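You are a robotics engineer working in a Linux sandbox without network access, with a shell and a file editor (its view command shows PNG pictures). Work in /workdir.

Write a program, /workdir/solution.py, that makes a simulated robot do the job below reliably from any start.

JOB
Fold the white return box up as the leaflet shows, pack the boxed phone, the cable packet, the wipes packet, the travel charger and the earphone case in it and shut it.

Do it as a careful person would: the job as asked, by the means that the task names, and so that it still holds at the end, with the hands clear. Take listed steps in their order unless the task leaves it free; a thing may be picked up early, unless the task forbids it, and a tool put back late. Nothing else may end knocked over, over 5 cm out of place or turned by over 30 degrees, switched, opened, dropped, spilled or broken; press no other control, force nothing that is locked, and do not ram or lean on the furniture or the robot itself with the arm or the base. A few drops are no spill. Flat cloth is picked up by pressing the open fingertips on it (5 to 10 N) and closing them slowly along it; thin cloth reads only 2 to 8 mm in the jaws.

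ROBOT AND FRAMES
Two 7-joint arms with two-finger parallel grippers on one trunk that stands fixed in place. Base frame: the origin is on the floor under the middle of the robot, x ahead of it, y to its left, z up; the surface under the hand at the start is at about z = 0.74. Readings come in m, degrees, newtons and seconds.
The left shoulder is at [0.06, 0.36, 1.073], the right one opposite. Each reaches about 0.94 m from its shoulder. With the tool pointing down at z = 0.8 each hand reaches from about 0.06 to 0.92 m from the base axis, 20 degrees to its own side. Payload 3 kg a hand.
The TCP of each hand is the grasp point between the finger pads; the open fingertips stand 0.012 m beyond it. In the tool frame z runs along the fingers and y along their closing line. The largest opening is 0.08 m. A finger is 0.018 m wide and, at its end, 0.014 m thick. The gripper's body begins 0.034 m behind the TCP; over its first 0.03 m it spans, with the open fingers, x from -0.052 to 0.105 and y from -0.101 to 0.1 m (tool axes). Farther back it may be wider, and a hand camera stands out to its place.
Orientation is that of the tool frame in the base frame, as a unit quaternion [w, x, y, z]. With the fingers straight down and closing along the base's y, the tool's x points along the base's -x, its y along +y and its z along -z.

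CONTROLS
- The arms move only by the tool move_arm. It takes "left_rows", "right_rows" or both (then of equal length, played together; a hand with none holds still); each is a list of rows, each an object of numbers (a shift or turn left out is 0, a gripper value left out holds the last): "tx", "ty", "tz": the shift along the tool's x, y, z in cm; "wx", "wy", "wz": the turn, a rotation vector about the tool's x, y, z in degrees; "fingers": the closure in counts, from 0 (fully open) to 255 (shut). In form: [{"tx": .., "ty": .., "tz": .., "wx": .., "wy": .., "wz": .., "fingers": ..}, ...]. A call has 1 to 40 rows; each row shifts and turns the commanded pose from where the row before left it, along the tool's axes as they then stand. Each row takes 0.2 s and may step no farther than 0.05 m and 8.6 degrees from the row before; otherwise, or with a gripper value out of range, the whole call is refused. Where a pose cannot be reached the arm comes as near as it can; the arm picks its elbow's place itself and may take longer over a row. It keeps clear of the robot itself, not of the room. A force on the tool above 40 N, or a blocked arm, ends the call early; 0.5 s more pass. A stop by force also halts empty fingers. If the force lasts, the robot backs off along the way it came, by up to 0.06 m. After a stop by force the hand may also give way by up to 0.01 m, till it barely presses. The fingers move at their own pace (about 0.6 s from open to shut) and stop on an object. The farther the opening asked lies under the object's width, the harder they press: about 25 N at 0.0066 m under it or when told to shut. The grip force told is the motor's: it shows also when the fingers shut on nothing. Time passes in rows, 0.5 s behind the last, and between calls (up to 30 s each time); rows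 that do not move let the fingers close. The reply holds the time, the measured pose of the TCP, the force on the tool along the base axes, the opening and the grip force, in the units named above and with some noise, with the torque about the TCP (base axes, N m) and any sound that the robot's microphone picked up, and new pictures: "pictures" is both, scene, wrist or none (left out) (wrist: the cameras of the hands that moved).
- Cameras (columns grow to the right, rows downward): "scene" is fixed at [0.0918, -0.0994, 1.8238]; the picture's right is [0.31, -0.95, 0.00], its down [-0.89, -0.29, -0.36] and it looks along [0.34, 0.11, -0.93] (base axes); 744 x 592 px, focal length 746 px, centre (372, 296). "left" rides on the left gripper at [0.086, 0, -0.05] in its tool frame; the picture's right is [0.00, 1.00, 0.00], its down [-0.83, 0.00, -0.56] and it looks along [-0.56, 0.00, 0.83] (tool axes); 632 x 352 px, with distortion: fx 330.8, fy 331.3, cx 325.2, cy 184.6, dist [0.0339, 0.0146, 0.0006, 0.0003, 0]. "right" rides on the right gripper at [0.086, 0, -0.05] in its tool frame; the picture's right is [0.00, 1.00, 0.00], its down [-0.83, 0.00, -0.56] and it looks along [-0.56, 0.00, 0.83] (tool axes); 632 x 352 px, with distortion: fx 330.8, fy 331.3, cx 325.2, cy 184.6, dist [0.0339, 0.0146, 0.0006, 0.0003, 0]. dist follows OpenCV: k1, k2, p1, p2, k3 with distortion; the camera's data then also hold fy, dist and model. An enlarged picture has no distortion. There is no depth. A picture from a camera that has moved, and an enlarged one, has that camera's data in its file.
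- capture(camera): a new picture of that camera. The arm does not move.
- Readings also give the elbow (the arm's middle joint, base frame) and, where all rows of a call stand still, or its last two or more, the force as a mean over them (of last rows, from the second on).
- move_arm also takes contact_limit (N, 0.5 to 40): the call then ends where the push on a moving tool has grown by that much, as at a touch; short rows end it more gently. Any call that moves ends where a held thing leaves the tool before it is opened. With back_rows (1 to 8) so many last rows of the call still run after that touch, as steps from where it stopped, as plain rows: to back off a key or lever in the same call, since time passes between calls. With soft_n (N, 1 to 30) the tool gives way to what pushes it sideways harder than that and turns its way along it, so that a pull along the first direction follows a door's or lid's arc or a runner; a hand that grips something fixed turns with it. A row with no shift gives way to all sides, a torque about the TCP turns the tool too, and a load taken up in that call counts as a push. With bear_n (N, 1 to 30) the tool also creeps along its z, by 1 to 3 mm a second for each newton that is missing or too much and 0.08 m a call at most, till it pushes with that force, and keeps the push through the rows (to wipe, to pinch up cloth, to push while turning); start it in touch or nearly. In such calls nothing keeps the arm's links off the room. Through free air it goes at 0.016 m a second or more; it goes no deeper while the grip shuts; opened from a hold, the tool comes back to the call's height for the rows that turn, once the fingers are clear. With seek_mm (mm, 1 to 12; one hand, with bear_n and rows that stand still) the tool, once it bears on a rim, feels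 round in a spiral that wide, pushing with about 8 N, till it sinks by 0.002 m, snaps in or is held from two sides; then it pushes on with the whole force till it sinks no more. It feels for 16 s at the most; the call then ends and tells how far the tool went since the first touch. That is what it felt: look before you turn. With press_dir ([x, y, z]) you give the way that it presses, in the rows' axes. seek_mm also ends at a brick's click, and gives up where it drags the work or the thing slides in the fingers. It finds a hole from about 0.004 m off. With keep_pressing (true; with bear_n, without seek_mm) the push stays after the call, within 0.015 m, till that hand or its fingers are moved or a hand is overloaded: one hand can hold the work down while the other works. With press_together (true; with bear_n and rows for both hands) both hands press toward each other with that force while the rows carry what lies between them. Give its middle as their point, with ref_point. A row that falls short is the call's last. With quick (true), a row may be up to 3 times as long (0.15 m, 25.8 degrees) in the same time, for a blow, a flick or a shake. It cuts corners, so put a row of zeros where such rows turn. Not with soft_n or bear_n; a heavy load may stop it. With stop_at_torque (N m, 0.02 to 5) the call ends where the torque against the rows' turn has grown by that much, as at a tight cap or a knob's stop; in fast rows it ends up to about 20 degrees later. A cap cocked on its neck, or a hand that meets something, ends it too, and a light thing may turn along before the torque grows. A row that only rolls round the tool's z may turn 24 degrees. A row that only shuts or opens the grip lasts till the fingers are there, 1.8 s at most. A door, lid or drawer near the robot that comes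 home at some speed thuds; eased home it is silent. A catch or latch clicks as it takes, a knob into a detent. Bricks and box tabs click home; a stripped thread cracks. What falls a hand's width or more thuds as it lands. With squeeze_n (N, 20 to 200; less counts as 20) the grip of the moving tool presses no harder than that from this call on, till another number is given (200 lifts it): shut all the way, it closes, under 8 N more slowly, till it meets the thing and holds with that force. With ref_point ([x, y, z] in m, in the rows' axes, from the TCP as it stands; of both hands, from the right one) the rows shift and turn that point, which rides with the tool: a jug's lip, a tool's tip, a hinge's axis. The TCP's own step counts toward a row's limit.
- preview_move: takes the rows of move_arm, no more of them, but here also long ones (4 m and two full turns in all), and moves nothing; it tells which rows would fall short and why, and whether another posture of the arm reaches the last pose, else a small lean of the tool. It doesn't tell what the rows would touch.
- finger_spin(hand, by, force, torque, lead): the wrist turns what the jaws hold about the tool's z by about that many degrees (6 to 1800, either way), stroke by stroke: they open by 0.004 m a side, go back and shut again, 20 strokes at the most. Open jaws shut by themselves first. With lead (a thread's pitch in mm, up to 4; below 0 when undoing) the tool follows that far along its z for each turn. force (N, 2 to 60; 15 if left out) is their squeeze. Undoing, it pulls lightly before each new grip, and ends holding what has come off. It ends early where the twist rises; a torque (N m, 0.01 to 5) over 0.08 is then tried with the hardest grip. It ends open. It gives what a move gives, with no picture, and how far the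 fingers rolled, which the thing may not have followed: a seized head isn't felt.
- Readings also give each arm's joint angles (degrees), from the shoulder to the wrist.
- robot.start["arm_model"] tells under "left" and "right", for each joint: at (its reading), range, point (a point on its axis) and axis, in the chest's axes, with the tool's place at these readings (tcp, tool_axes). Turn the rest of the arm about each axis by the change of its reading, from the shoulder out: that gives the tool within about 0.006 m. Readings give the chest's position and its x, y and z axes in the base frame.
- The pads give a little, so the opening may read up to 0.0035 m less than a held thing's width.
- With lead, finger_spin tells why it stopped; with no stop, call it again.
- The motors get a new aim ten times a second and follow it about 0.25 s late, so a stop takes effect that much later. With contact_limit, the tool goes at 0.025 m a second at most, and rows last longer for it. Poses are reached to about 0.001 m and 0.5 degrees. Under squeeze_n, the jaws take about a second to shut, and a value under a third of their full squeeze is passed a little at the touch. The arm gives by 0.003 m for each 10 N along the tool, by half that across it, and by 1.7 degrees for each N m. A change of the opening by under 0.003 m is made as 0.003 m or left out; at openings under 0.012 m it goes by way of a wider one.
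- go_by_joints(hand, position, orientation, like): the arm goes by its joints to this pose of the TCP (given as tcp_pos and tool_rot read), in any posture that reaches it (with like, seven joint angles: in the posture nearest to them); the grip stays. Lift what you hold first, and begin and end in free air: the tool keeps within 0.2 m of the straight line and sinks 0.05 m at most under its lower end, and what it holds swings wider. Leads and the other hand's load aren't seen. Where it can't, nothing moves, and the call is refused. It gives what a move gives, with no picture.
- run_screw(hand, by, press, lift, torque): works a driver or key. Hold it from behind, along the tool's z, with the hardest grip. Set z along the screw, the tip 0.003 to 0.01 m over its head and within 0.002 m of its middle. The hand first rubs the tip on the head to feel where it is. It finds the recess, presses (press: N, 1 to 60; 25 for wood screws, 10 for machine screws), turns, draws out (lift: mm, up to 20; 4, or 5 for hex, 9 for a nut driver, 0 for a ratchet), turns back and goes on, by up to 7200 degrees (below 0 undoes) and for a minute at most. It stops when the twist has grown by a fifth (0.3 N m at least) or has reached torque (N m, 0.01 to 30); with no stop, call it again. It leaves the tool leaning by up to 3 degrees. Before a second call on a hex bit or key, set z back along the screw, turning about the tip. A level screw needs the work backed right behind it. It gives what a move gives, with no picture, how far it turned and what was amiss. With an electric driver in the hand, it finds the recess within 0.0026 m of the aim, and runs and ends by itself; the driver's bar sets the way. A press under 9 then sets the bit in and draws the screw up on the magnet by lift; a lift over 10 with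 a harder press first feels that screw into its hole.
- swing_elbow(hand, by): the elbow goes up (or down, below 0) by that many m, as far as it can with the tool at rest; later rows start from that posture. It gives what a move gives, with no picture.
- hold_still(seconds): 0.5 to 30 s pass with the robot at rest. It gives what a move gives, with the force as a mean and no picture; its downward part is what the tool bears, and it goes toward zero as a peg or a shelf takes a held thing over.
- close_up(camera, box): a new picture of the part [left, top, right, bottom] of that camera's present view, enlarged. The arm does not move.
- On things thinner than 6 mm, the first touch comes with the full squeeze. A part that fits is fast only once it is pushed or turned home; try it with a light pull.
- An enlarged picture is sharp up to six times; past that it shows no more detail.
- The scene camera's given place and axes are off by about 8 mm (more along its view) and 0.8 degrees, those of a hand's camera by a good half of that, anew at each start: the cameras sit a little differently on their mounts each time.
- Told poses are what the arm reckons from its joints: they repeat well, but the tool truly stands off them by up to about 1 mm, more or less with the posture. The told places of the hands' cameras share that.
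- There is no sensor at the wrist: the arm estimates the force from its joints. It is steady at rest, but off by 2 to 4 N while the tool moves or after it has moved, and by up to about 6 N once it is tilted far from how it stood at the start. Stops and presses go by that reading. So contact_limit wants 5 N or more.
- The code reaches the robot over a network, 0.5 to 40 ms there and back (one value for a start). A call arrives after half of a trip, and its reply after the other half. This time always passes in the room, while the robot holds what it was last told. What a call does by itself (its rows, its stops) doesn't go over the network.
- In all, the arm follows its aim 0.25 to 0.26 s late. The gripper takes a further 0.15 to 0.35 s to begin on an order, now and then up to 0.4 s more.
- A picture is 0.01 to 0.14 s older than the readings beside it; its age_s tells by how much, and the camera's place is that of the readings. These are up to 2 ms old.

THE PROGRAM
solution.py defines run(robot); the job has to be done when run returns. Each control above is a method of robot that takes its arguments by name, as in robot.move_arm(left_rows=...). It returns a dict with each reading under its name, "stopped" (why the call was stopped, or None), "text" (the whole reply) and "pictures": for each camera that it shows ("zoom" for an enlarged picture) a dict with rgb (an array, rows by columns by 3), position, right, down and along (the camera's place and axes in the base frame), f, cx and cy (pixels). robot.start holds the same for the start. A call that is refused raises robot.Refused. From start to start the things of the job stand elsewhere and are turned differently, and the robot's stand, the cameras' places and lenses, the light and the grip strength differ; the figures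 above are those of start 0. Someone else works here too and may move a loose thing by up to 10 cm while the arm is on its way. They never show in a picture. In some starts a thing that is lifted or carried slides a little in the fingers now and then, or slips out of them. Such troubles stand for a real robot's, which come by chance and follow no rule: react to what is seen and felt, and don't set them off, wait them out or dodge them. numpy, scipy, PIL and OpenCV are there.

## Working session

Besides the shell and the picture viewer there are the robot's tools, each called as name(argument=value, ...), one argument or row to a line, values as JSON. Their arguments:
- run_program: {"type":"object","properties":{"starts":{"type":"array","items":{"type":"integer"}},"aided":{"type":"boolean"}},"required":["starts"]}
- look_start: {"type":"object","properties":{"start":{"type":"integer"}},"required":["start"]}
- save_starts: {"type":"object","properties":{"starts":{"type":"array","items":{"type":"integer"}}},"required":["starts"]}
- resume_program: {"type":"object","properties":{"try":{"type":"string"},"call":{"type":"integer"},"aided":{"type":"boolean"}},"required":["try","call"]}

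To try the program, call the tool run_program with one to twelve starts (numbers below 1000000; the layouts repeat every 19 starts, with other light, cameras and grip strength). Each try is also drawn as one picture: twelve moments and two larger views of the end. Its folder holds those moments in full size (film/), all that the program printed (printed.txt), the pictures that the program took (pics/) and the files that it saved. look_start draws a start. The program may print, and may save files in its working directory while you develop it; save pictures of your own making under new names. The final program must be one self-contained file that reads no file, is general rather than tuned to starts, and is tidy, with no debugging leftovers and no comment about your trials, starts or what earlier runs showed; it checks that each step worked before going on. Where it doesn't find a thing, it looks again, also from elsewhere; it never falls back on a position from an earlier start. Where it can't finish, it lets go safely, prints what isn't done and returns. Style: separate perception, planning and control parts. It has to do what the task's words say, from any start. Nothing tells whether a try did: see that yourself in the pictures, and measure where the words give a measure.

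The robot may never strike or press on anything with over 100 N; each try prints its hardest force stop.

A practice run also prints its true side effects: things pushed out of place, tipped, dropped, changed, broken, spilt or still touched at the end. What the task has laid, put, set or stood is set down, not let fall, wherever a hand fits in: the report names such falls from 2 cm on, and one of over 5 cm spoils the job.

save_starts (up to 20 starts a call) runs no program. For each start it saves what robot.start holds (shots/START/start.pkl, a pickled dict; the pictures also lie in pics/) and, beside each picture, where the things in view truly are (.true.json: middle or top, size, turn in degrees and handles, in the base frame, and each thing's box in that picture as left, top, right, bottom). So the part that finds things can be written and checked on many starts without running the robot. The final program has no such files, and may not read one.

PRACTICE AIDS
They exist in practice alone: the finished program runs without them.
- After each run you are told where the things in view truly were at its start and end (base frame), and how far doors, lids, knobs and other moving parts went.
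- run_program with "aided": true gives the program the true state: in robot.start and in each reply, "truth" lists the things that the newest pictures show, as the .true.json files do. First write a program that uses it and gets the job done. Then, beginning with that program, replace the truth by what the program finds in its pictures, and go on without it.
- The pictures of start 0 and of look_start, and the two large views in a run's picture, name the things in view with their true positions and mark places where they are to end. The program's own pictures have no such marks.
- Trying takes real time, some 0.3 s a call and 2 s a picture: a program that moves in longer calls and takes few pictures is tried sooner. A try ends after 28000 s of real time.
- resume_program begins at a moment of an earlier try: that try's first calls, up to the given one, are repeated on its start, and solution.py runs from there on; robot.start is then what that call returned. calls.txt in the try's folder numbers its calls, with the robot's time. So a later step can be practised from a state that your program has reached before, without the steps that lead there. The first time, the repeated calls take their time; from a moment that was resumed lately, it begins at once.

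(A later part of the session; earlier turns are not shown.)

```bash
cd /workdir/dev/src; cat 8_job.py; cat ../harness.py ../build.py
```

```text
# ======================================================================================
# Control: moving the things and the blank, and the job as a whole
# ======================================================================================

Transfer = namedtuple('Transfer', 'grip target floor')
HOVER = 0.085


class Job(Folder):

    # ---- finding everything ----

    def survey(self):
        self.arms.move({hand: [self.arms.aims[hand].at_height(1.2).opened(OPEN)] for hand in HANDS})
        views = []
        for number in (1, 0, 2, 3):
            self.arms.move({hand: [outlook(hand, number)] for hand in HANDS})
            views += [self.eyes.view(hand) for hand in HANDS]
            if number != 1:
                self.eyes.learn_colours(views)
                self.box = self.eyes.find_blank(views[-4:])
                if self.box:
                    self.room = find_room(views)
                    self.planner, self.eyes.table_edge = Planner(self.room), self.room.near
                    return
        raise Failed('the flat box is not in sight')

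    def calibrate(self):
        """Look at the flat blank from several sides, to learn how the cameras sit on the hands."""
        views = []
        for hand, y, own in ((self.front_hand, -0.1, -Y), (self.lid_hand, 0.2, Y)):
            for shift, z, camera in ((0.1 * self.near, 0.16, self.near), (0.05 * own, 0.12, own), (0 * own, 0.2, own),
                                     (0.08 * self.near, 0.2, -self.near)):
                pose = Pose(vec(0, y, z) + shift, tool(camera), OPEN).to_base(self.box.frame)
                if self.planner.room_for(hand, [pose], self.arms.posture(OTHER[hand])) >= EASY:
                    self.travel(hand, [pose])
                    views.append(self.eyes.view(hand))
            self.retire(hand)
            views.append(self.eyes.view(hand))
        box = self.eyes.calibrate(views, self.box)
        if not box:
            self.survey()
            raise Failed('the pictures of the flat box do not agree')
        self.box = box

    def search(self, names):
        """Look for these things all over the table and in the box."""
        found = {name: [] for name in names}
        for number in range(len(OUTLOOKS)):
            for hand in HANDS:
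                self.retire(hand, number)
            for view in [self.eyes.view(hand) for hand in HANDS]:
                for name in names:
                    seen = sight_thing(view, name, self.room.bears, fallen=name in self.fallen)
                    found[name] += [seen] if seen and seen.whole > 0.55 else []
            if all(any(s.whole > 0.9 for s in sightings) for sightings in found.values()):
                break
        for name, sightings in found.items():
            if not sightings:
                raise Failed('the %s is not in sight' % name)
            self.note(name, min(sightings, key=lambda s: s.misfit + 0.01 * (1 - s.whole)))

    # ---- moving a thing ----

    def has_room(self, hand, poses, least=EASY):
        return self.planner.room_for(hand, poses) >= least

    def grasp(self, name, grip):
        """The pose that takes a thing where it lies."""
        frame, level = self.things[name], self.level(name)
        pose, middle = grip.at(frame, level), frame.origin + UP * (level + THINGS[name].size[2] / 2)
        return Pose(middle + grip.tilt @ (pose.position - middle), grip.tilt @ pose.axes, pose.opening)

    def carry_way(self, name, transfer, least):
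        """The poses that carry a thing to above its target with the `least` margin for the arm, or None."""
        grip, obstacles = transfer.grip, self.obstacles(name) + UP * 0.02 * (name in self.fallen)
        start, end = self.grasp(name, grip), grip.at(transfer.target, transfer.floor)
        if self.has_room(grip.hand, [start], least) and self.has_room(grip.hand, [end], least):
            for path in carry_ways(self.room, self.box, grip, THINGS[name], start, end, obstacles):
                if self.has_room(grip.hand, [start.shifted(UP * HOVER), start, *path, end], least):
                    return path
        return None

    def free_grips(self, name, spans, offset=0.0, attitudes=ATTITUDES[:1]):
        """The grips that leave the fingers room round the thing, those of the nearer hand first."""
        frame, obstacles, spares, tilts = self.things[name], self.obstacles(name), [0.024], [np.eye(3)]
        if name in self.fallen:
            spares += [0.014, 0.007]
            if 8 < np.linalg.norm(self.fallen[name][1]) < 40:
                tilts.insert(0, from_rotvec(self.fallen[name][1]))
        hands = sorted(HANDS, key=lambda hand: -SIDE[hand] * frame.y)[:1 if abs(frame.y) > 0.3 else 2]
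        for hand, spare, tilt in itertools.product(hands, spares, tilts):
            for grip in grips(name, frame, hand, spans, offset, attitudes, spare):
                pose = self.grasp(name, grip._replace(tilt=tilt))
                if min(pose.shifted(UP * z).gap(obstacles) for z in (0, 0.03, 0.06)) > 0.5 * MM:
                    yield grip._replace(tilt=tilt)

    def into_box(self, name):
        """Transfers that put a thing in its slot."""
        slot = SLOTS[name]
        x, y, yaw = slot_frame(name, self.box.frame)
        return [Transfer(grip, Frame(x, y, yaw + 180 * (k < 0)), BOARD)
                for k in (1, -1) for grip in self.free_grips(name, [slot.span], k * slot.offset)]

    def onto_table(self, name, zones):
        """Transfers that put a thing on a free place outside these zones."""
        def handy(place):
            hand = 'left' if place.y > 0 else 'right'
            return any(self.has_room(hand, [grip.at(place)]) for grip in grips(name, place, hand, [SLOTS[name].span]))

        frame = self.things[name]
        zones = zones + [THINGS[other].footprint(place) for other, place in self.things.items() if other != name]
        places = list(itertools.islice(filter(handy, parking_places(self.room, name, frame, zones)), 8))
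        offsets = (0, 0.15, -0.15, 0.28, -0.28) if name in self.fallen else (0,)
        choices = (grip for offset in offsets for grip in self.free_grips(name, (1, 0), offset, ATTITUDES)
                   if self.has_room(grip.hand, [self.grasp(name, grip)], TIGHT / 2))
        choices = itertools.islice(choices, 40)
        return [Transfer(grip, place, 0.0) for grip in choices for place in places]

    def move_thing(self, name, transfers):
        """Go for a thing and, unless it has been moved, make the first workable transfer; tell whether there is one."""
        def crosses(transfer):
            return min(SIDE[transfer.grip.hand] * place.y for place in (self.things[name], transfer.target)) < -0.13

        options = ((transfer, self.carry_way(name, transfer, least)) for crossing in (False, True)
                   for least in (EASY, TIGHT / 2) for transfer in transfers if crosses(transfer) == crossing)
        transfer, path = next((option for option in options if option[1]), (None, None))
        if not transfer:
            return False
        grip, source = transfer.grip, self.things[name]
        start = self.grasp(name, grip)
        self.retire(OTHER[grip.hand])
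        self.travel(grip.hand, [start.shifted(UP * HOVER), start, *path, grip.at(transfer.target, transfer.floor)])
        self.arms.move({grip.hand: [start.shifted(UP * HOVER)]})
        self.sight(grip.hand, name)
        if (np.linalg.norm(self.things[name].origin - source.origin) < 0.015
                and abs(wrap(self.things[name].yaw - source.yaw)) < 10):
            self.take(name, grip)
            self.put(name, transfer, path)
        return True

    def sight(self, hand, name):
        """Find a thing anew from where the hand is, or else from afar."""
        frame, level, view = self.things[name], self.level(name), self.eyes.view(hand)
        view.hide_box(self.box, frame.origin + UP * (level + 0.05))
        seen, there = self.sight_nearby(view, name), lies_at(view, name, frame, level)
        if seen and (not there or seen.misfit < 1.3 * MM and np.linalg.norm(seen.frame.origin - frame.origin) < 0.02
                     and (seen.whole > 0.85 or level <= BOARD)):
            self.note(name, seen)
        elif not there:
            self.search([name])

    def take(self, name, grip):
        hand, pose = grip.hand, self.grasp(name, grip)
        self.arms.move({hand: [pose.shifted(UP * 0.045), pose.shifted(UP * 0.022)]})
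        self.arms.move({hand: [pose]}, contact_limit=8)
        self.arms.move({hand: [STILL.opened(0)]}, squeeze_n=35)
        self.arms.wait(0.5)
        if not self.holds(grip):
            raise Failed('the fingers did not close on the %s' % name)

    def holds(self, grip):
        return grip.width - 6 * MM < self.arms.pose(grip.hand).opening < grip.widest + 3 * MM

    def put(self, name, transfer, path):
        """Carry the held thing along a path and set it down; if that fails, set it back where it was."""
        grip, hand = transfer.grip, transfer.grip.hand
        start, target = self.arms.aims[hand], transfer.target
        try:
            self.arms.move({hand: [start.at_height(path[0].position[2]), *path[1:]]})
            if transfer.floor:
                found = locate_box([self.eyes.view(eye) for eye in HANDS], self.box)
                if not found:
                    raise Failed('the box is not in sight')
                self.box = found
                x, y, yaw = slot_frame(name, self.box.frame)
                target = Frame(x, y, target.yaw + wrap(yaw - target.yaw, 180))
            self.set_down(name, grip, target)
        except Failed:
            if self.holds(grip):
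                self.arms.move({hand: carry_path([self.arms.aims[hand], start], grip, THINGS[name], self.obstacles(name))})
                self.set_down(name, grip, self.things[name])
            else:
                self.find_fallen(hand, name)
            raise
        self.arms.move({hand: [self.arms.aims[hand].shifted(UP * HOVER), STILL.opened(OPEN)]})
        self.sight(hand, name)

    def set_down(self, name, grip, place):
        hand, end = grip.hand, grip.at(place, self.floor_under(place)).opened(None)
        self.arms.move({hand: [end.at_height(self.arms.aims[hand].position[2])]})
        self.arms.attempt({hand: [end.shifted(-UP * MM)]}, contact_limit=8)
        if not self.holds(grip) or self.arms.pose(hand).position[2] > end.position[2] + 0.03:
            raise Failed('the %s did not come down' % name)
        self.arms.move({hand: [STILL.opened(grip.widest + 6 * MM), STILL]})
        self.things[name] = place
        self.fallen.pop(name, None)

    def find_fallen(self, hand, name):
        """Look from above for a thing that has just slipped from the hand."""
        pose = self.arms.pose(hand)
        self.things[name] = Frame(*pose.position[:2], self.things[name].yaw)
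        self.fallen[name] = self.floor_under(self.things[name]), np.zeros(3)
        self.arms.move({hand: [pose.at_height(max(pose.position[2], TABLE_Z + 0.14)).opened(OPEN), STILL, STILL]})
        self.sight(hand, name)

    def park(self, name, zones):
        """Put a thing aside, outside these zones; or first its neighbour, if that leaves the fingers no room."""
        def gap(other):
            return polygon_gap(THINGS[name].footprint(self.things[name]), THINGS[other].footprint(self.things[other]))

        neighbours = [other for other in self.things if other != name and other not in self.packed and gap(other) < 0.04]
        if not any(self.move_thing(one, self.onto_table(one, zones)) for one in [name, *sorted(neighbours, key=gap)]):
            raise Failed('there is no way to move the %s' % name)

    def pack(self, name):
        def action():
            self.planner = Planner(self.room, self.box.points(family('lid'))[::4])
            if not self.move_thing(name, self.into_box(name)):
                self.park(name, [self.box.frame.to_base(BLANK)])

        def inside():
            x, y, _ = self.box.frame.from_base(THINGS[name].footprint(self.things[name])).T
            return np.abs(x).max() < 0.0935 and y.min() > -0.0685 and y.max() < 0.078 and self.level(name) < 0.028

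        self.release()
        try:
            self.insist('packing the %s' % name, action, lambda: inside() and name not in self.fallen, 8)
        except Failed:
            if not inside():
                raise
            print('The %s stays where it has fallen, in the box.' % name)
        self.packed.append(name)
        self.planner = Planner(self.room)

    # ---- moving the blank ----

    def make_room(self):
        """Put aside the things that lie where the blank has to go or the fingers have to work."""
        def in_the_way():
            frames = frames_between(self.box.frame, work_frame(self.room, self.box.frame), 6)
            zones = [frame.to_base(BLANK) for frame in (*frames, wings_frame(self.room, self.box.frame))]
            for name, frame in self.things.items():
                gaps = [polygon_gap(THINGS[name].footprint(frame), zone) for zone in zones]
                if min(gaps[-2:]) < 0.035 or min(gaps) < 0.012:
                    return name, zones
            return None

        self.insist('making room', lambda: self.park(*in_the_way()), lambda: not in_the_way(), 12)

    def cage_choice(self, frames):
        """The corners and the ways for the cameras that leave the arms most room all along these frames."""
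        hands, best = (self.front_hand, self.lid_hand), (TIGHT, None)
        pushing = 1 if frames[0].from_base(frames[-1].to_base(0.281 * Y))[0] > 0 else -1
        for k, *cameras in itertools.product((pushing, -pushing), (-Y, self.near), (Y, self.near)):
            margin = min(self.planner.room_for(hand, cage_way(pose, frames))
                         for hand, pose in zip(hands, cage(k, cameras, 6 * MM)))
            best = max(best, (margin, (k, cameras)), key=lambda choice: choice[0])
            if margin >= -3 * MM:
                break
        if not best[1]:
            raise Failed('the hands have no room to move the box')
        return best[1]

    def shift_blank(self):
        """Slide the flat blank to the work place between two fingers that stand in opposite corners."""
        self.make_room()
        hands, target = (self.front_hand, self.lid_hand), work_frame(self.room, self.box.frame)
        frames = frames_between(self.box.frame, target, 4)
        k, cameras = self.cage_choice(frames)
        for hand in hands:
            self.retire(hand)
        for hand, pose in zip(hands, cage(k, cameras, 6 * MM)):
            self.travel(hand, cage_way(pose, frames))
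        self.box = locate_box([self.eyes.view(hand) for hand in hands], self.box) or self.box
        if np.linalg.norm(self.box.frame.origin - frames[0].origin) > 0.015:
            raise Failed('the box has been moved')

        def slide(gap, height, frames, step):
            self.arms.move({hand: [pose.shifted(UP * height).to_base(frame) for frame in frames]
                            for hand, pose in zip(hands, cage(k, cameras, gap))}, step)

        for gap, height, step in ((6, 50, 15), (6, 5, 15), (6, 0, 1.5), (0, 0, 2)):
            slide(gap * MM, height * MM, [self.box.frame], step * MM)
        reach = np.abs(target.to_base(BLANK) - self.box.frame.to_base(BLANK)).max()
        slide(0, 0, frames_between(self.box.frame, target, 3 + int(reach / 0.008)), 0.01)
        self.box = self.box.moved(target)
        slide(4 * MM, 0, [target], 0.01)
        slide(4 * MM, 0.05, [target], 0.04)
        self.inspect()

    def place_blank(self):
        def done():
            target = work_frame(self.room, self.box.frame)
            return np.abs(target.to_base(BLANK) - self.box.frame.to_base(BLANK)).max() < 0.015

        self.insist('moving the flat box', self.shift_blank, done)
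        self.make_room()

    # ---- the job ----

    def steps(self):
        return [('find the box', self.survey),
                ('set up the cameras', lambda: self.insist('setting up the cameras', self.calibrate)),
                ('find the things', lambda: self.search(THINGS)),
                ('lay the flat box between the hands', self.place_blank),
                ('fold the sides up', self.fold_sides),
                ('fold the front ears in', lambda: self.fold_ears(-1, ON_LID)),
                ('raise the front wall', self.raise_front_wall),
                ('roll the front wall over and lock it', self.lock_front_wall),
                ('fold the back ears in', lambda: self.fold_ears(1, ON_WALL)),
                ('raise the back wall and the lid', self.raise_lid),
                ("fold the lid's wings and flap", self.fold_lid_rims),
                *(('pack the ' + name, lambda name=name: self.pack(name)) for name in THINGS),
                ('shut the box', self.shut)]

    def withdraw(self):
        if self.planner:
            self.let_go()
            for hand in HANDS:
                self.retire(hand)


def run(robot):
    job = Job(robot)
    steps = job.steps()
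    try:
        while steps:
            steps[0][1]()
            steps.pop(0)
        print('The box is folded, packed and shut.')
    except Failed as failure:
        print('Stopped: %s. Not done: %s.' % (failure, '; '.join(name for name, _ in steps)))
    try:
        job.withdraw()
    except Failed as failure:
        print('The hands could not be taken away: %s.' % failure)


# ================= development harness (not part of the final program) =================
import pickle, traceback, time, base64, zlib
_L = open('log.txt', 'w'); _C = open('moves.txt', 'w'); _S = {'n': 0, 'truth': {}, 'job': None, 't': 0, 'step': 0}
_LOOKS, _CHECKS = [], []
_HOLDS = {k: v for k, v in globals().items() if isinstance(v, Hold)}
def _log(*a): _L.write('%d t%.0f ' % (_S['n'], _S['t']) + ' '.join(map(str, a)) + '\n'); _L.flush()
def _where(): return '>'.join(f.name for f in traceback.extract_stack() if f.name in _NAMES and f.name not in ('go', 'run', 'move', 'attempt', 'call', 'insist', 'fold_until'))
_NAMES = {n for c in (Arms, Worker, Folder, Job, Eyes) for n in vars(c)} - {'__init__'}
_PN = {('side', 1): 'right side', ('side', -1): 'left side', 'front': 'front wall', 'top': 'wall top', 'inner': 'inner wall', 'back': 'back wall', 'lid': 'lid', 'flap': 'lid flap', ('wing', 1): 'right lid wing', ('wing', -1): 'left lid wing'}
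for _k, _a in ((1, 'right'), (-1, 'left')):
    for _e, _b in ((1, 'back'), (-1, 'front')): _PN['ear', _k, _e] = _a + ' ' + _b + ' ear'
def _short(n): return n if isinstance(n, str) else n[0] + ''.join('+' if k > 0 else '-' for k in n[1:])
def _true_fold(n):
    t = _S['truth'].get('white return box ' + _PN[n]); return t.get('now') if t else None
def _f(v, k=1, d=0): return '[' + ' '.join('%.*f' % (d, x * k) for x in v) + ']'
class _Proxy:
    def __init__(s, robot): s.robot, s.start, s.Refused = robot, robot.start, robot.Refused; s.take(robot.start)
    def take(s, r):
        _S['t'] = r.get('t', _S['t'])
        for t in r.get('truth') or []: _S['truth'][t['name']] = dict(t, n=_S['n'])
    def __getattr__(s, name):
        def f(**k):
            _S['n'] += 1
            try: r = getattr(s.robot, name)(**k)
            except s.Refused as e: _log('REFUSED', name, _where(), e); raise
            s.take(r); j = _S['job']; out = []
            if name != 'capture':
                for h in HANDS:
                    if k.get(h + '_rows') or k.get('hand') == h or name == 'hold_still':
                        p, F = np.array(r[h + '_tcp_pos']), np.array(r[h + '_ft_force'])
                        if j.box: p, F = j.box.frame.from_base(p), F @ j.box.frame.axes
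                        out.append('%s %s F%s w%.1f q%s' % (h[0], _f(p, 1000, 1), _f(F), r[h + '_gripper_width'] * 1000, _f(r[h + '_joint angles'])))
                    elif j.held and h == j.holder(j.held):
                        out.append('H%s T%s' % (_f(np.array(r[h + '_ft_force']) @ j.box.frame.axes), _f(np.array(r[h + '_ft_torque']) @ j.box.frame.axes, 1, 1)))
            heard = [l for l in r['text'].split('\n') if 'heard' in l or 'reach' in l or 'meet' in l]
            _C.write('%d t%.1f %s %s %s %s %s\n' % (_S['n'], _S['t'], name, _where(), ' | '.join(out), r['stopped'] or '', ' '.join(heard)[:200])); _C.flush()
            if r['stopped'] and 'contact_limit' not in k or heard: _log('!', _where(), r['stopped'] or '', ' '.join(heard)[:200])
            return r
        return f
def _state(j):
    return dict(n=_S['n'], step=_S['step'], mounts=j.eyes.mounts.copy(), table=j.eyes.table.copy(), room=j.room and (*j.room[:3], tuple(j.room.leaflet)),
                box=j.box and (tuple(j.box.frame), dict(j.box.folds)), held=[k for k, v in _HOLDS.items() if v is j.held], things={k: tuple(v) for k, v in j.things.items()},
                packed=list(j.packed), fallen=dict(j.fallen), aims={h: tuple(v) for h, v in j.arms.aims.items()}, expected=dict(j.expected), clicks=j.arms.clicks, truth=dict(_S['truth']))
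def _restore(j, s):
    _S.update(n=s['n'], step=s['step'], truth={**s['truth'], **_S['truth']}); j.eyes.mounts.update(s['mounts']); j.eyes.table = s['table']
    if s['room']: j.room = Room(*s['room'][:3], Frame(*s['room'][3])); j.planner = Planner(j.room); j.eyes.table_edge = j.room.near
    if s['box']: j.box = Box(Frame(*s['box'][0]), s['box'][1])
    j.held = _HOLDS[s['held'][0]] if s['held'] else None; j.things = {k: Frame(*v) for k, v in s['things'].items()}; j.packed = s['packed']; j.fallen = s.get('fallen', {})
    j.arms.aims = {h: Pose(*v) for h, v in s['aims'].items()}; j.expected = s.get('expected', {}); j.arms.clicks = s['clicks']
def _check(label):
    _CHECKS.append(dict(_state(_S['job']), label=label)); pickle.dump(_CHECKS, open('checks.pkl', 'wb'))
def _wrap(owner, name):
    def deco(fn):
        real = owner[name] if isinstance(owner, dict) else getattr(owner, name)
        new = lambda *a, **k: fn(real, *a, **k)
        owner.__setitem__(name, new) if isinstance(owner, dict) else setattr(owner, name, new)
    return deco
@_wrap(Eyes, 'view')
def _(real, s, hand):
    v = real(s, hand); v.n = _S['n']; return v
def _views(vs): return [(v.n, v.camera, _S['job'].eyes.mounts[v.camera].copy(), _S['job'].eyes.table.get(v.camera), zlib.compress(v.usable.tobytes())) for v in vs]
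def _dump(rec): _LOOKS.append(dict(rec, n=_S['n'], truth=dict(_S['truth']))); pickle.dump(_LOOKS, open('looks.pkl', 'wb'))
def _box_error(b):
    t = _S['truth'].get('white return box')
    a, c = b.placements()['floor']
    return '' if not t else 'err%s %.1f' % (_f(((c + a @ vec(0, 0, .0015) - t['centre']) @ b.frame.axes)[:2], 1000, 1), wrap(b.frame.yaw - t['yaw']))
@_wrap(globals(), 'locate_box')
def _(real, views, box, ranges=(), *a, **k):
    t0 = time.process_time(); b = real(views, box, ranges, *a, **k)
    _dump(dict(kind='box', views=_views(views), box=(tuple(box.frame), box.folds), ranges=ranges, args=(a, k), found=b and (tuple(b.frame), b.folds)))
    if not b: _log('look', _where(), 'NOT FOUND'); return b
    parts = []
    for n, v in b.folds.items():
        t = _true_fold(n) if n in _PN else None
        if n in ranges or (t is not None and abs(t - v) > 4 and _S['truth']['white return box ' + _PN[n]]['n'] > _S['n'] - 2 and not (n == 'back' and b.fold('tip'))): parts.append('%s%s %.0f/%s' % ('*' * (n in ranges), _short(n), v, '?' if t is None else '%.0f' % t))
    moved = np.linalg.norm(b.frame.origin - box.frame.origin) * 1000
    if parts or moved > 2 or 'hold' not in _where(): _log('look', _where().split('>')[-2:][0] if 'hold' not in _where() else 'hold', 'moved %.0f' % moved, _box_error(b), ' '.join(parts), 'cpu %.0f' % (time.process_time() - t0))
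    return b
@_wrap(globals(), 'sight_thing')
def _(real, view, name, allowed, height=0.0, fallen=False):
    s = real(view, name, allowed, height, fallen); t = _S['truth'].get(name); w = _where()
    if 'notice' not in w: _dump(dict(kind='thing', views=_views([view]), name=name, height=height, found=s and (tuple(s.frame), *s[1:])))
    if t:
        e = s and ((s.frame.origin - t['centre'])[:2], wrap(s.frame.yaw - t['yaw'], 180))
        if '>sight>' in w or (s and s.whole > .9 and np.abs(e[0]).max() > .006):
            _log('sight', w.replace('>sight_nearby', '').split('>')[-2], name, s and 'err%s %.1f wh %.2f lv %.0f mf %.1f%s' % (_f(e[0], 1000, 1), e[1], s.whole, s.level * 1000, s.misfit * 1000, ' tilt %.0f/%s' % (np.linalg.norm(s.tilt), t['tilt']) if s.tilt.any() or t['tilt'] else ''), 'true in box', _f(_S['job'].box.frame.from_base(np.array(t['centre'])), 1000, 1), '%.1f' % wrap(t['yaw'] - _S['job'].box.frame.yaw, 180))
    return s
@_wrap(Worker, 'insist')
def _(real, s, what, action, *a, **k):
    def act():
        _check(what); action()
    return real(s, what, act, *a, **k)
@_wrap(Job, 'put')
def _(real, s, name, tr, *a, **k):
    _log('put', name, tr.grip.hand, _f(s.things[name], 1, 2), '->', _f(tr.target, 1, 2), 'lean %.0f' % np.degrees(np.arccos(-tr.grip.pose.axes[2, 2]))); return real(s, name, tr, *a, **k)
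class _Stop(Exception): pass
_print = print
def print(*a):
    _print(*a); _log('PRINT', *a)
    if a[0].startswith('Trouble'):
        _S['troubles'] = _S.get('troubles', 0) + 1
        if _S['troubles'] > CONFIG['troubles']: raise _Stop()
@_wrap(Job, 'steps')
def _(real, j):
    _S['job'] = j; out = []
    if CONFIG['state']: _restore(j, pickle.loads(zlib.decompress(base64.b64decode(CONFIG['state']))))
    for i, (name, step) in enumerate(real(j)):
        def go(i=i, name=name, step=step):
            _S['step'] = i; _check('STEP ' + name); _log('==', name); step()
            if i == 0: _log('room', _f(j.room[:3], 1, 3), _f(j.room.leaflet, 1, 3), 'box', _f(j.box.frame, 1, 3))
            if i == 1: _log('calibrated', _box_error(j.box), 'work', _f(work_frame(j.room, j.box.frame), 1, 3))
            if name.startswith(CONFIG['until']): _S['step'] = i + 1; _check('END'); raise _Stop()
        if i >= _S['step']: out.append((name, go))
    return out
_run = run
def run(robot):
    try: _run(_Proxy(robot))
    except _Stop: pass
    except Exception: _log(traceback.format_exc())
    _log('end cpu %.0f' % time.process_time(), ' '.join('%s %.0f' % (_short(n), _true_fold(n)) for n in _PN if _true_fold(n) is not None))
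#!/usr/bin/env python3
"""build.py final | [until=NAME] [troubles=N] [resume=RUNDIR:CALL]   (build.py list RUNDIR shows checkpoints)"""
import sys,glob,pickle,zlib,base64
src=''.join(open(f).read() for f in sorted(glob.glob('/workdir/dev/src/*.py')))
a=sys.argv[1:]
def checks(r): return pickle.load(open(glob.glob(f'/workdir/runs/{r}*/checks.pkl')[0] if '_start' not in r else f'/workdir/runs/{r}/checks.pkl','rb'))
if a and a[0]=='list':
    print('; '.join('%d %s'%(c['n'],c['label']) for c in checks(a[1]))); sys.exit()
if a!=['final']:
    o=dict(x.split('=',1) for x in a); state=None
    if 'resume' in o:
        r,n=o['resume'].split(':'); c=[c for c in checks(r) if c['n']==int(n)][-1]; print('resume',r,n,c['label'])
        state=base64.b64encode(zlib.compress(pickle.dumps(c))).decode()
    src+=open('/workdir/dev/harness.py').read()+'CONFIG = %r\n'%dict(until=o.get('until','~'),troubles=int(o.get('troubles',2)),state=state)
    if 'extra' in o: src+=open(o['extra']).read()
open('/workdir/solution.py','w').write(src); compile(src,'solution.py','exec'); print('built',len(src.splitlines()),'lines')
```

```bash
cd /workdir/dev/src; grep -n "^def \|^class \|^    def " 1_models.py 2_arm.py 3_see.py; sed -n '/^def scan_folds/,/^def sight_thing/p' 3_see.py | head -150; diff <(sed -n '/^# harness/,$p' /workdir/solution.py) /dev/null | head -5; tail -60 /workdir/solution.py
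```

```text
1_models.py:10:def blank_panels():
1_models.py:12:    def panel(parent, hinge, out, outline):
1_models.py:15:    def strip(parent, y0, y1, w0, w1):
1_models.py:37:def rim_samples(panels, spacing=5 * MM):
1_models.py:62:def family(*names):
1_models.py:71:class Box(namedtuple('Box', 'frame folds')):
1_models.py:74:    def fold(self, name):
1_models.py:77:    def moved(self, frame):
1_models.py:80:    def folded(self, folds):
1_models.py:83:    def placements(self):
1_models.py:97:    def points(self, panels=PANELS):
1_models.py:105:class Thing(namedtuple('Thing', 'size corner edge tests')):
1_models.py:108:    def footprint(self, frame, margin=0.0):
1_models.py:112:    def points(self, frame):
1_models.py:117:    def core(self):
1_models.py:124:def black(limit, warmest=1):
1_models.py:141:class Room(namedtuple('Room', 'near right left leaflet')):
1_models.py:144:    def inset(self, points):
1_models.py:148:    def bears(self, place):
1_models.py:152:    def leaflet_gap(self, points):
2_arm.py:30:class Pose(namedtuple('Pose', 'position axes opening', defaults=(None, None, None))):
2_arm.py:33:    def shifted(self, by):
2_arm.py:36:    def at_height(self, z):
2_arm.py:39:    def opened(self, opening):
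2_arm.py:42:    def to_base(self, frame):
2_arm.py:46:    def from_base(self, frame):
2_arm.py:49:    def tip_corners(self):
2_arm.py:53:    def gap(self, points):
2_arm.py:68:def tool(camera, lean=None, angle=0):
2_arm.py:74:class Posture:
2_arm.py:77:    def __init__(self, hand, joints):
2_arm.py:88:    def solve(cls, hand, pose):
2_arm.py:96:    def all_for(cls, hand, pose):
2_arm.py:113:    def twist(self):
2_arm.py:118:    def tcp(self):
2_arm.py:121:    def pose(self, opening=OPEN):
2_arm.py:124:    def jacobian(self):
2_arm.py:128:    def self_motion(self):
2_arm.py:132:    def toward(self, pose):
2_arm.py:145:    def play(self):
2_arm.py:149:    def ease(self):
2_arm.py:153:    def balls(self):
3_see.py:6:class View:
3_see.py:9:    def __init__(self, picture, camera, opening=None):
3_see.py:27:    def correct(self, mount):
3_see.py:32:    def balance(self, table_colour):
3_see.py:39:    def hide_fingers(self, opening):
3_see.py:46:    def hide_arm(self, posture, pose):
3_see.py:53:    def hide_box(self, box, point):
3_see.py:60:    def hide(self, pixels):
3_see.py:63:    def pinhole(self, points):
3_see.py:67:    def project(self, points):
3_see.py:75:    def ground(self, pixels, height=0.0):
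3_see.py:82:    def at(self, image, pixels):
3_see.py:88:    def between(self, image, pixels):
3_see.py:96:def ground_grid(x0, x1, y0, y1, step):
3_see.py:100:def table_colour(views):
3_see.py:111:def best_frame(views, on, off, xs, ys, yaws):
3_see.py:138:def panel_depths(placed, origin, targets):
3_see.py:151:def visible_rim(eye, box, panels=PANELS):
3_see.py:176:def trace_rim(view, box, reach, panels=PANELS):
3_see.py:193:    def shifted(a, by):
3_see.py:209:def rim_errors(trace, placed):
3_see.py:217:def fit_box(views, box, reaches, folds=(), panels=PANELS, mounts=None, anchor=None):
3_see.py:222:    def tempered(error, soft):
3_see.py:230:    def apply(change):
3_see.py:253:def support(views, box, panels=PANELS, reach=1.5 * MM):
3_see.py:259:def scan_folds(views, box, spans, panels):
3_see.py:264:    def score(guess):
3_see.py:278:def board_share(views, box, panel):
3_see.py:285:def search_box(views, box, xs, ys, yaws):
3_see.py:293:def locate_box(views, box, spans=None):
3_see.py:322:def find_room(views):
3_see.py:350:def fit_thing(view, thing, outline, level, fallen):
3_see.py:360:    def errors(values):
3_see.py:368:    def fit(starts):
3_see.py:381:def sight_thing(view, name, allowed, level=0.0, fallen=False):
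3_see.py:402:def lies_at(view, name, frame, level):
3_see.py:411:class Eyes:
3_see.py:414:    def __init__(self, arms):
3_see.py:419:    def view(self, hand):
3_see.py:428:    def learn_colours(self, views):
3_see.py:434:    def find_blank(self, views):
3_see.py:442:    def calibrate(self, views, box):
def scan_folds(views, box, spans, panels):
    """The box with some folds at the angles, within their spans, which the pictures of these panels bear out best.

    Angles near the expected ones are tried first. None if the pictures bear out no angle of a wide span.
    """
    def score(guess):
        found, due = support(views, guess, panels, 2.5 * MM)
        return found - 0.3 * (due - found) - 0.05 * sum(abs(guess.fold(name) - box.fold(name)) for name in spans)

    for spread, share in ((10, 0.6), (180, 0.35)):
        grid = [np.arange(max(low, box.fold(name) - spread), min(high, box.fold(name) + spread) + 1, 2)
                for name, (low, high) in spans.items()]
        best = max((box.folded(dict(zip(spans, angles))) for angles in itertools.product(*grid)), key=score)
        found, due = support(views, best, panels, 2.5 * MM)
        if found > max(7, share * due):
            return best
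    return box if all(high - low < 30 for low, high in spans.values()) else None


def board_share(views, box, panel):
    """How much of a panel, where the model has it, shows as board."""
    points = box.points([panel])[len(RIMS[panel][0]):]
    seen = [view.at(view.board, pixels)[view.at(view.usable, pixels) > 0] for view in views for pixels in [view.project(points)]]
    return np.concatenate([[False], *seen]).mean()


def search_box(views, box, xs, ys, yaws):
    """The box at the frame, of a grid, that fits the pictures best."""
    rim = visible_rim(np.mean([view.position for view in views], 0), box)
    picked = np.flatnonzero(rim.on_table)[::3]
    on, off = (box.frame.from_base(rim.place[picked] + rim.outward[picked] * d) for d in (-8 * MM, 8 * MM))
    return box.moved(best_frame(views, on, off, xs, ys, yaws))


def locate_box(views, box, spans=None):
    """The box near where it was, or None. The folds in `spans` may lie anywhere between their two angles."""
    spans = spans or {}
    sure, loose = set(PANELS) - family(*spans), [name for name in box.folds if name not in (*spans, 'top')]
    chains = [('front', 'inner'), ('back', 'lid')]
    chains += [(name,) for name in PANELS if name not in sum(chains, ())]
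    groups = [group for group in ([name for name in chain if name in spans] for chain in chains) if group]
    for far in (False, True):
        guess, anchor, reaches = box, box.frame, (8 * MM, 3 * MM)
        if far:
            x, y, yaw = box.frame
            shifts = np.arange(-0.13, 0.13, 0.005)
            guess = search_box(views, box, x + shifts, y + shifts, yaw + np.arange(-45, 46, 2))
            anchor, reaches = None, (16 * MM, *reaches)
        guess = fit_box(views, guess, reaches, [name for name in loose if name in sure], sure, anchor=anchor)
        for i, names in enumerate(groups):
            panels = family(*names) - family(*sum(groups[i + 1:], []))
            guess = guess and scan_folds(views, guess, {name: spans[name] for name in names}, panels)
        if guess:
            guess = guess.folded({name: box.fold(name) for name in loose})
            guess = fit_box(views, guess, (3 * MM, 2 * MM), [*spans, *loose], anchor=anchor)
            found, due = support(views, guess)
            if found > max(25, 0.4 * due):
                return guess.folded({name: box.fold(name) for name in loose})
    return None


# ---- the table and the leaflet ----

def find_room(views):
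    step = 0.004
    grid = ground_grid(0.15, 1.1, -0.95, 0.8, step)
    brown = np.any([view.at(view.brown * view.usable, view.project(grid)) for view in views], 0)
    brown = cv2.morphologyEx(brown.astype(np.uint8), cv2.MORPH_OPEN, np.ones((3, 3), np.uint8))
    _, labels, stats, _ = cv2.connectedComponentsWithStats(brown)
    brown = (brown > 0) & (stats[labels, cv2.CC_STAT_AREA] > 0.01 / step ** 2)
    if not brown.any():
        raise Failed('the table is not in sight')
    xs, ys = grid[:, 0, 0], grid[0, :, 1]
    rows, columns = brown[brown.any(1)], brown[:, brown.any(0)]
    near = np.percentile(xs[columns.argmax(0)], 20)
    right = np.percentile(ys[rows.argmax(1)], 30)
    left = np.percentile(ys[::-1][rows[:, ::-1].argmax(1)], 70)
    across = np.linspace(-0.2, 0.2, 21)
    paper = [(0.008, y, 0) for y in across]
    bare = [(-0.008, y, 0) for y in across] + [(0.004, k * y, 0) for k in (1, -1) for y in (0.22, 0.23, 0.24)]
    leaflet = best_frame(views, np.array(paper), np.array(bare), np.arange(near + 0.34, near + 0.65, step),
                         np.arange(-0.45, 0.35, step), np.arange(-16, 16.1, 1))
    return Room(near, right, left, leaflet)


# ---- the things: a rounded block is fitted to each blob of the right colour ----

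Sighting = namedtuple('Sighting', 'frame level tilt misfit whole')
WAYS = np.column_stack(cos_sin(np.arange(0, 360, 10)))


def fit_thing(view, thing, outline, level, fallen):
    """Fit the thing to how far a blob's outline reaches in each direction.

    It lies flat at this level over the table, unless it has `fallen`: then it may lie higher, and tilted.
    """
    tips = outline[(outline @ WAYS.T).argmax(0)]
    reach = (tips * WAYS).sum(1) + 0.5
    cut = view.at(cv2.erode(view.usable, np.ones((7, 7), np.uint8)), tips) == 0
    core, middle = thing.core(), UP * (level + thing.size[2] / 2)

    def errors(values):
        x, y, yaw, blur, *perch = values
        points = core @ from_rotvec([*perch[1:], 0]).T + UP * perch[0] * MM if perch else core
        points = Frame(x, y, yaw).to_base(points + middle)
        scale = view.focal[0] / np.maximum((points - view.position) @ view.axes[:, 2], 0.01)
        error = (view.project(points) @ WAYS.T + thing.edge * scale[:, None]).max(0) - blur - reach
        return np.append(np.where(cut, np.minimum(error, 0), error) / scale.mean() / MM, [2 * blur, *np.divide(perch, 12)])

    def fit(starts):
        return min((least_squares(errors, start, x_scale=[MM, MM, 2, 1, 2, 4, 4][:len(start)], loss='soft_l1', max_nfev=25)
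                    for start in starts), key=lambda fit: fit.cost)

    x, y, _ = view.ground(outline, middle[2]).mean(0)
    best, tilt = fit([x, y, yaw, 0] for yaw in (0, 45, 90, 135)), np.zeros(3)
    if fallen and cut.mean() < 0.15:
        perched = fit([*best.x[:3], 0, 10, a, b] for a in (-15, 15) for b in (-15, 15))
        if perched.cost < best.cost / 2 and 3 < perched.x[4] < 40:
            best, level, tilt = perched, level + perched.x[4] * MM, turn(UP, perched.x[2]) @ vec(*perched.x[5:], 0)
    return Sighting(Frame(*best.x[:3]), level, tilt, np.abs(best.fun).sum() / max(1, (~cut).sum()) * MM, 1 - cut.mean())


def sight_thing(view, name, allowed, level=0.0, fallen=False):
        t = _true_fold(n) if n in _PN else None
        if n in ranges or (t is not None and abs(t - v) > 4 and _S['truth']['white return box ' + _PN[n]]['n'] > _S['n'] - 2 and not (n == 'back' and b.fold('tip'))): parts.append('%s%s %.0f/%s' % ('*' * (n in ranges), _short(n), v, '?' if t is None else '%.0f' % t))
    moved = np.linalg.norm(b.frame.origin - box.frame.origin) * 1000
    if parts or moved > 2 or 'hold' not in _where(): _log('look', _where().split('>')[-2:][0] if 'hold' not in _where() else 'hold', 'moved %.0f' % moved, _box_error(b), ' '.join(parts), 'cpu %.0f' % (time.process_time() - t0))
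    return b
@_wrap(globals(), 'sight_thing')
def _(real, view, name, allowed, height=0.0, fallen=False):
    s = real(view, name, allowed, height, fallen); t = _S['truth'].get(name); w = _where()
    if 'notice' not in w: _dump(dict(kind='thing', views=_views([view]), name=name, height=height, found=s and (tuple(s.frame), *s[1:])))
    if t:
        e = s and ((s.frame.origin - t['centre'])[:2], wrap(s.frame.yaw - t['yaw'], 180))
        if '>sight>' in w or (s and s.whole > .9 and np.abs(e[0]).max() > .006):
            _log('sight', w.replace('>sight_nearby', '').split('>')[-2], name, s and 'err%s %.1f wh %.2f lv %.0f mf %.1f%s' % (_f(e[0], 1000, 1), e[1], s.whole, s.level * 1000, s.misfit * 1000, ' tilt %.0f/%s' % (np.linalg.norm(s.tilt), t['tilt']) if s.tilt.any() or t['tilt'] else ''), 'true in box', _f(_S['job'].box.frame.from_base(np.array(t['centre'])), 1000, 1), '%.1f' % wrap(t['yaw'] - _S['job'].box.frame.yaw, 180))
    return s
@_wrap(Worker, 'insist')
def _(real, s, what, action, *a, **k):
    def act():
        _check(what); action()
    return real(s, what, act, *a, **k)
@_wrap(Job, 'put')
def _(real, s, name, tr, *a, **k):
    _log('put', name, tr.grip.hand, _f(s.things[name], 1, 2), '->', _f(tr.target, 1, 2), 'lean %.0f' % np.degrees(np.arccos(-tr.grip.pose.axes[2, 2]))); return real(s, name, tr, *a, **k)
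class _Stop(Exception): pass
_print = print
def print(*a):
    _print(*a); _log('PRINT', *a)
    if a[0].startswith('Trouble'):
        _S['troubles'] = _S.get('troubles', 0) + 1
        if _S['troubles'] > CONFIG['troubles']: raise _Stop()
@_wrap(Job, 'steps')
def _(real, j):
    _S['job'] = j; out = []
    if CONFIG['state']: _restore(j, pickle.loads(zlib.decompress(base64.b64decode(CONFIG['state']))))
    for i, (name, step) in enumerate(real(j)):
        def go(i=i, name=name, step=step):
            _S['step'] = i; _check('STEP ' + name); _log('==', name); step()
            if i == 0: _log('room', _f(j.room[:3], 1, 3), _f(j.room.leaflet, 1, 3), 'box', _f(j.box.frame, 1, 3))
            if i == 1: _log('calibrated', _box_error(j.box), 'work', _f(work_frame(j.room, j.box.frame), 1, 3))
            if name.startswith(CONFIG['until']): _S['step'] = i + 1; _check('END'); raise _Stop()
        if i >= _S['step']: out.append((name, go))
    return out
_run = run
def run(robot):
    try: _run(_Proxy(robot))
    except _Stop: pass
    except Exception: _log(traceback.format_exc())
    _log('end cpu %.0f' % time.process_time(), ' '.join('%s %.0f' % (_short(n), _true_fold(n)) for n in _PN if _true_fold(n) is not None))
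CONFIG = {'until': '~', 'troubles': 0, 'state': 'eJytWHt0THcen5FkkhIaltDoMnWwcZzalnXKaZ07LXsuhvSUSq0tMY+b3Bk3M2PmzuSx2o0WwV4bqVvd0qpX6lFVb2VbdxAhVklQgiaRpNlEkXiU0O7a/T3ub+bOTGYmx3H/EHN/39/3fr6f7/P3K4j98Dd9Veh5R0wV1DZRf06IdfGMQ9THCZpsu9vGu0S4FMsxmbwoJNvc2Y68YRkmu5MZlu3meIvB6TTkiUJihpMx2W0u3uk28eIKUYhDkqIQbzNjkRWiXrVQHKs2ioXiFDFVr9ZrForsU0Kcmc9zMHBLp8xR4pLFeDVGUL8ipqWlTfwfeNA/ehUvGpeMfeHiDNq4+q9madez1Wf7OGdIW7NGrqpOeF/K+vuh8hL7GWrb3vziZZ2OUP/QfVI7ovmKJIJtQpzTksXyIpvAdoEo2K5KDL2A1tyDybN6cdnShZ1zthV7JkipAz3F7gFZVN2f113tv3G3dPsD1ca93iuUdsmyVefn7qSgVrcQxxuMHAMJYuNCdceAHz2AVX/wW8Umt2dTYsHMoZRKNWjMrfnFOqiZTWlf2xAgeyKtH1XQ2ndM7fClOowi1mm3ZwMIGkHjMhk4gxOQiT48KvKHxybc2VSmf2lJJSUuAlLsSHbU2ITBbxcduZf6o6R4NbDT0MLkSzVKKWNjxYArD/+tfMV+DJ8tyo04snp60atCAFaIMdpz5cWrXbk91wK13n/1hZ37C9cqX40f1OtkqiFTJ6tAoeiymBlRr14ki7ySuP7pm+p0LMLOQPaRtSkLGt+r4qfhNSGGAdz4SSgUJ94Gf1gTpkTt+w3YVv5QCrsXiUIsy3BmcaYoaF5Py5g0YZxoEDQ8a7Fl4VRJzLE4GJfWYTDNYXgZx93hJ711z11SWjataOauzrbLSr66n1l8vUdXMzFW6ArwOli7jdGaDC5GFnIclAzr6Sqlquc25By/M65Oqapi+tHNe2dP9KnqxjsNHobTmliDM4txylJfHbj7cUtpnVJX84N7x20rq5W6Hgx+zxG3+0XiRiHRBKM+0EBP81J+3suNSk1r3jo6q/ZBhfLVppa2ygeLJ/tQdQHhwJi1yEZZJGOBtOrYby8rd03JcGxJmnxB+apvSZEn/rgvLNyCBqHBXsk0cBxjA74QYg2WbFek9ASp3ydlafmjtJ9rqDPJbfUZp0up707B5wZK8XZ26WMWoX3j+QWvqc71KqZO9P6pxw+PWimV/JDf8rqkivjcQgUqrVAMl/MQYtVXOnr6mhrqhxR2ffc/eSVb2y/Hkm40RYW4tWXfFxPVy6XZQyqzbz5qlRa3dT3h+d1cqvfMYUnnm1qk/Yb83ueLl1OLvLvWthZVUMs1Kw6/s7xCamtbUHS0cNzoXtJ4urq5hUB0CwlMroMx8YBowK7GxFlMc1ygroNC6HTzLAr/pBzWwjNaJ8O7nTYtzHeUtDZDNiO2swi0MDbeyQDPpdJUzaXkwqGdEmlqbePsV5e8NImmmg55TuwZPZ2BaZ8vS5X/2sT9bexKmiqt/n3KZ4dyaIpdwX9jffcXRojJM+SItC5zNiJXiOUtHA8Bds602/kM3u7IyMc6mrb3zK+jt4P/lG1q/XTX8wyr1p9zB0YkDJxTQUF6Gu2+/Hy39Ng+K2jqAvzDfwPUQCXd0hm2Agl4Cf4v4dvYZ2iqmHXu0JZ+wrBnaZ3se/acXsWeD4TTPHp6knHyORlO72C+tBYbKn8YWthlIQaYGkTpZ5hJhcUYahlcnnAQYNaWri5peBMhlAnEKAITHn86qAhgWhqpeTeLWRdNVWoGAtesBeZgS8m39kAje/6FptZhNmhKxG/gR72zdOFpeeP6wn5fT5FpCSyxMqDAsosBVd07UvR26n1aumz7aNnrtS8DjW2nISEE0LZUKDGEpjYSZB9gSQRoZAQ/AffqyzbLgILLqyLkg5cCA75ODg+pGsXHMaA44cXB13K/Dwj4TRCReYaCtpXYaSTgvSNUHQ74ZuPks7e3/Acin+oWngkJIc5i1mZyBofMawQBmeSaTPTQUuXBWSOpeS3gW/v+uO6k931GiGcNNjPHuACEQNGzOBr9+W0Q4rLtHiAJagn4kAsW71yLC22TbmHrfNFCk+rJCHEOi8fOy9qRqiRaqsDOUQCJsdkBTWSb8JSLdfMZdgdoE3CnLr0Af8CnF7u1Z3u2y7y0v0YoQTFkpqUyhMjoR2JVq1UqYqM1BvyIYqE1TpahalDadqOlA1cGVDTOfk2hNF4N9x5AI9gqa4K8I5xZ/UKhg+ke+TUHjDGygdGkZFMbOo9xbLjYmZaOkyAlLmUfyV5vkFekcuCVTa1rFF4PQwdhwcdLO3TUk1g6LiMIpqO8g3T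0DzEUnRaC+YgqJhNykRBSdi33/H/v7muHkO/vQqSHaekETOfVn0clxBcWVARCqnBigw+Tiv6YhPRtp63YGKc2BwxWMhkRRWQialNQkoPv+upCMBE+kVO46kUngtgvRUiUWhIQZcj8Hn6tmIgCeUtUIkJrH7RPC3truOLoEyAkECzHGqaC1tNbgeUJGHhsPmy0fYMNVHXUwFA3ZjrtNj6ypxUiwUYeAWEHfP1EjKx5iMocTX0LdY+Z+9heTAmxwAiGBKWNkSRIRf8aTSC0tHsEep5MRSdKN+P5NdhEqaMVPbQ2oVqNPQVPvYqBJKps4IRST9xweAscu8eBAYIM28HdvYFkcympVmSajdTdqe0yC8QmX3gEdvd60kr/Caf/D+cD7WBcndp2hnR37yDsmg5193+FbYPI9TJn4dugT0qOj/oKNPGD+IDkPLzip8lX7OpvIwaBVyEpZ+8o6AkTQyHMkKhStsEdaGwHMQSV3t7qpwXHkHcQ7pNRYyjotgFafyvkCuIO7jT4pEBLdWTgJ1Mr+zMS+KIEVTuaKiEFigys7H1aNxF/l20DY/WDSMOpNkzLDYhr4KPocqQ3wznk2W2KQhXipYsouDSKw2Uz9OeAyqi9OZKXqkij/xYq9ZSHeGnEJHjr8N1jVGxsKjkVkiyPKBeY4VX4bAVOF/DvGzcUGR4ha8NPJAFZS4YSv/KgmVyXPhrVuA5lbWX4aS0obaOKkYggs+nOYOP9EUEGuv16dHKOGhEhXc1f0RQRIZ9RpM/RDYI1NCI6mLehzQsVKBIQVg+EGEnImuurJXK98d8VEDKs+UpD53VgTn83uEApLiBIkyuAhuqmrUVbrPMjGQo8H88xhkwOH/hJmPveBYb0TzDofm2ipS9Jul2X72eUx+rLEDywgMKdJY2mKvB9ge9Y/RZG0pFj9S30tyfEOsktdHdlw0Ewj+E4e47WwbmzlKjbWQ3Ef5VkTT0KvTHgO+jaolMA/qXkEF1AxOVbDB/+9ED8MyLdg5ELLLV+uFvoImMD9KIDr3UD9H/AW2sJ8fAlMhk0+JSRW7t4k90JzgWoZuCjD7kP+3EbbBl5flm8TPpFPZjbbR8tC1quRRhj2+EFL8Nu5NxBU439YCT39y+DooSNBq9wPiM73UIcZzAynCg8nWnnzOAUp+VZBtUH97D/A2UVqC4='}
_go = Worker.go
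def go(self, hand, poses, **k):
    import sys
    L = sys._getframe(1).f_locals
    if 'pinch' in L and k.get('step'):
        rows = interpolate(hand, self.arms.aims[hand], self.in_base(poses), 0.01); _log('rows', len(rows))
        for i in range(0, 20, 2):
            self.arms.attempt({hand: rows[i:i + 2]}); self.arms.picture(hand); self.arms.picture('scene')
            _log('row', i + 2, _f(rows[i + 1].from_base(self.box.frame).position, 1000, 1), 'w%.0f' % (rows[i + 1].opening * 1000), _f(self.here(hand).position, 1000, 1), 'w%.0f' % (self.here(hand).opening * 1000), _f(self.felt(hand)), 'H', _f(self.felt(OTHER[hand])), [(_true_fold(n), _S['n'] - _S['truth']['white return box ' + _PN[n]]['n']) for n in (('side', 1), ('ear', 1, -1))])
        raise _Stop()
    return _go(self, hand, poses, **k)
Worker.go = go
```

resume_program(
  try="065_start14",
  call=211,
  aided=true,
)

```text
start 14: the program ran to its end; ended at 269 s after 30 calls; force stops 3, the hardest at 40 N; side effects: rb box lid is still touched; rb box right front ear is still touched; picture: runs/067_start14/film.png
truly, at the start (base frame, m): white return box middle [0.55, -0.051, 0.741], turned 170.0 degrees; boxed phone middle [0.409, 0.349, 0.748], turned 2.0 degrees; white return box inside top [0.549, -0.053, 0.743], turned 170.0 degrees; cable packet middle [0.583, 0.284, 0.75], turned -122.0 degrees; wipes packet middle [0.39, -0.413, 0.749], turned -21.0 degrees; travel charger middle [0.553, -0.462, 0.751], turned -19.0 degrees; white return box lid flap middle [0.496, -0.356, 0.741], turned to 0.0 degrees (shut 90.0, open 0.0); white return box lid middle [0.513, -0.259, 0.741], turned to 0.0 degrees (shut 90.0, open 0.0); white return box left lid wing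 middle [0.628, -0.283, 0.741], turned to 0.0 degrees (shut 90.0, open 0.0); white return box right lid wing middle [0.397, -0.242, 0.741], turned to 0.0 degrees (shut 90.0, open 0.0); white return box inner wall middle [0.579, 0.113, 0.741], turned to -0.0 degrees (shut 90.0, open 0.0); white return box wall top middle [0.574, 0.085, 0.741], turned to -0.0 degrees (shut 90.0, open 0.0); white return box front wall middle [0.569, 0.055, 0.741], turned to -0.0 degrees (shut 90.0, open 0.0); white return box back wall middle [0.531, -0.158, 0.741], turned to -0.0 degrees (shut 90.0, open 0.0); white return box left front ear middle [0.695, 0.032, 0.741], turned to -0.0 degrees (shut 90.0, open 0.0); white return box left back ear middle [0.657, -0.18, 0.741], turned to 0.0 degrees (shut 90.0, open 0.0)
truly, at the end (base frame, m): white return box middle [0.483, 0.024, 0.741], turned 179.0 degrees; boxed phone middle [0.409, 0.349, 0.748], turned 2.0 degrees; white return box inside top [0.483, 0.022, 0.743], turned 179.0 degrees; cable packet middle [0.664, 0.266, 0.75], turned -121.0 degrees; wipes packet middle [0.39, -0.413, 0.749], turned -21.0 degrees; white return box right front ear middle [0.404, 0.084, 0.769], turned to 130.9 degrees (shut 90.0, open 0.0); white return box back wall middle [0.482, -0.084, 0.741], turned to -0.0 degrees (shut 90.0, open 0.0); white return box right side middle [0.381, 0.025, 0.768], turned to 88.2 degrees (shut 90.0, open 0.0); white return box lid middle [0.48, -0.187, 0.741], turned to 0.0 degrees (shut 90.0, open 0.0); white return box front wall middle [0.485, 0.132, 0.742], turned to 0.0 degrees (shut 90.0, open 0.0); white return box left back ear middle [0.59, -0.085, 0.768], turned to -10.7 degrees (shut 90.0, open 0.0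); white return box right back ear middle [0.37, -0.08, 0.768], turned to -19.4 degrees (shut 90.0, open 0.0); white return box wall top middle [0.485, 0.162, 0.742], turned to 0.7 degrees (shut 90.0, open 0.0); white return box right lid wing middle [0.363, -0.189, 0.742], turned to 1.0 degrees (shut 90.0, open 0.0); white return box left lid wing middle [0.598, -0.192, 0.742], turned to 0.3 degrees (shut 90.0, open 0.0); white return box inner wall middle [0.485, 0.191, 0.742], turned to 0.1 degrees (shut 90.0, open 0.0)
truly, parts that move: white return box lid flap turns from 90 (shut) to 0 (open) degrees: 0 at the start, 0 to 0 on the way, 0 at the end; white return box lid turns from 90 (shut) to 0 (open) degrees: 0 at the start, -0.1 to 0.1 on the way, 0 at the end; white return box left lid wing turns from 90 (shut) to 0 (open) degrees: 0 at the start, 0 to 0.3 on the way, 0.3 at the end; white return box right lid wing turns from 90 (shut) to 0 (open) degrees: 0 at the start, 0 to 1 on the way, 1 at the end; white return box inner wall turns from 90 (shut) to 0 (open) degrees: -0 at the start, -0 to 0.1 on the way, 0.1 at the end; white return box wall top turns from 90 (shut) to 0 (open) degrees: -0 at the start, -0 to 0.7 on the way, 0.7 at the end; white return box front wall turns from 90 (shut) to 0 (open) degrees: -0 at the start, -0.9 to 0.1 on the way, 0 at the end; white return box back wall turns from 90 (shut) to 0 (open) degrees: -0 at the start, -0.1 to 0.2 on the way, -0 at the end
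```

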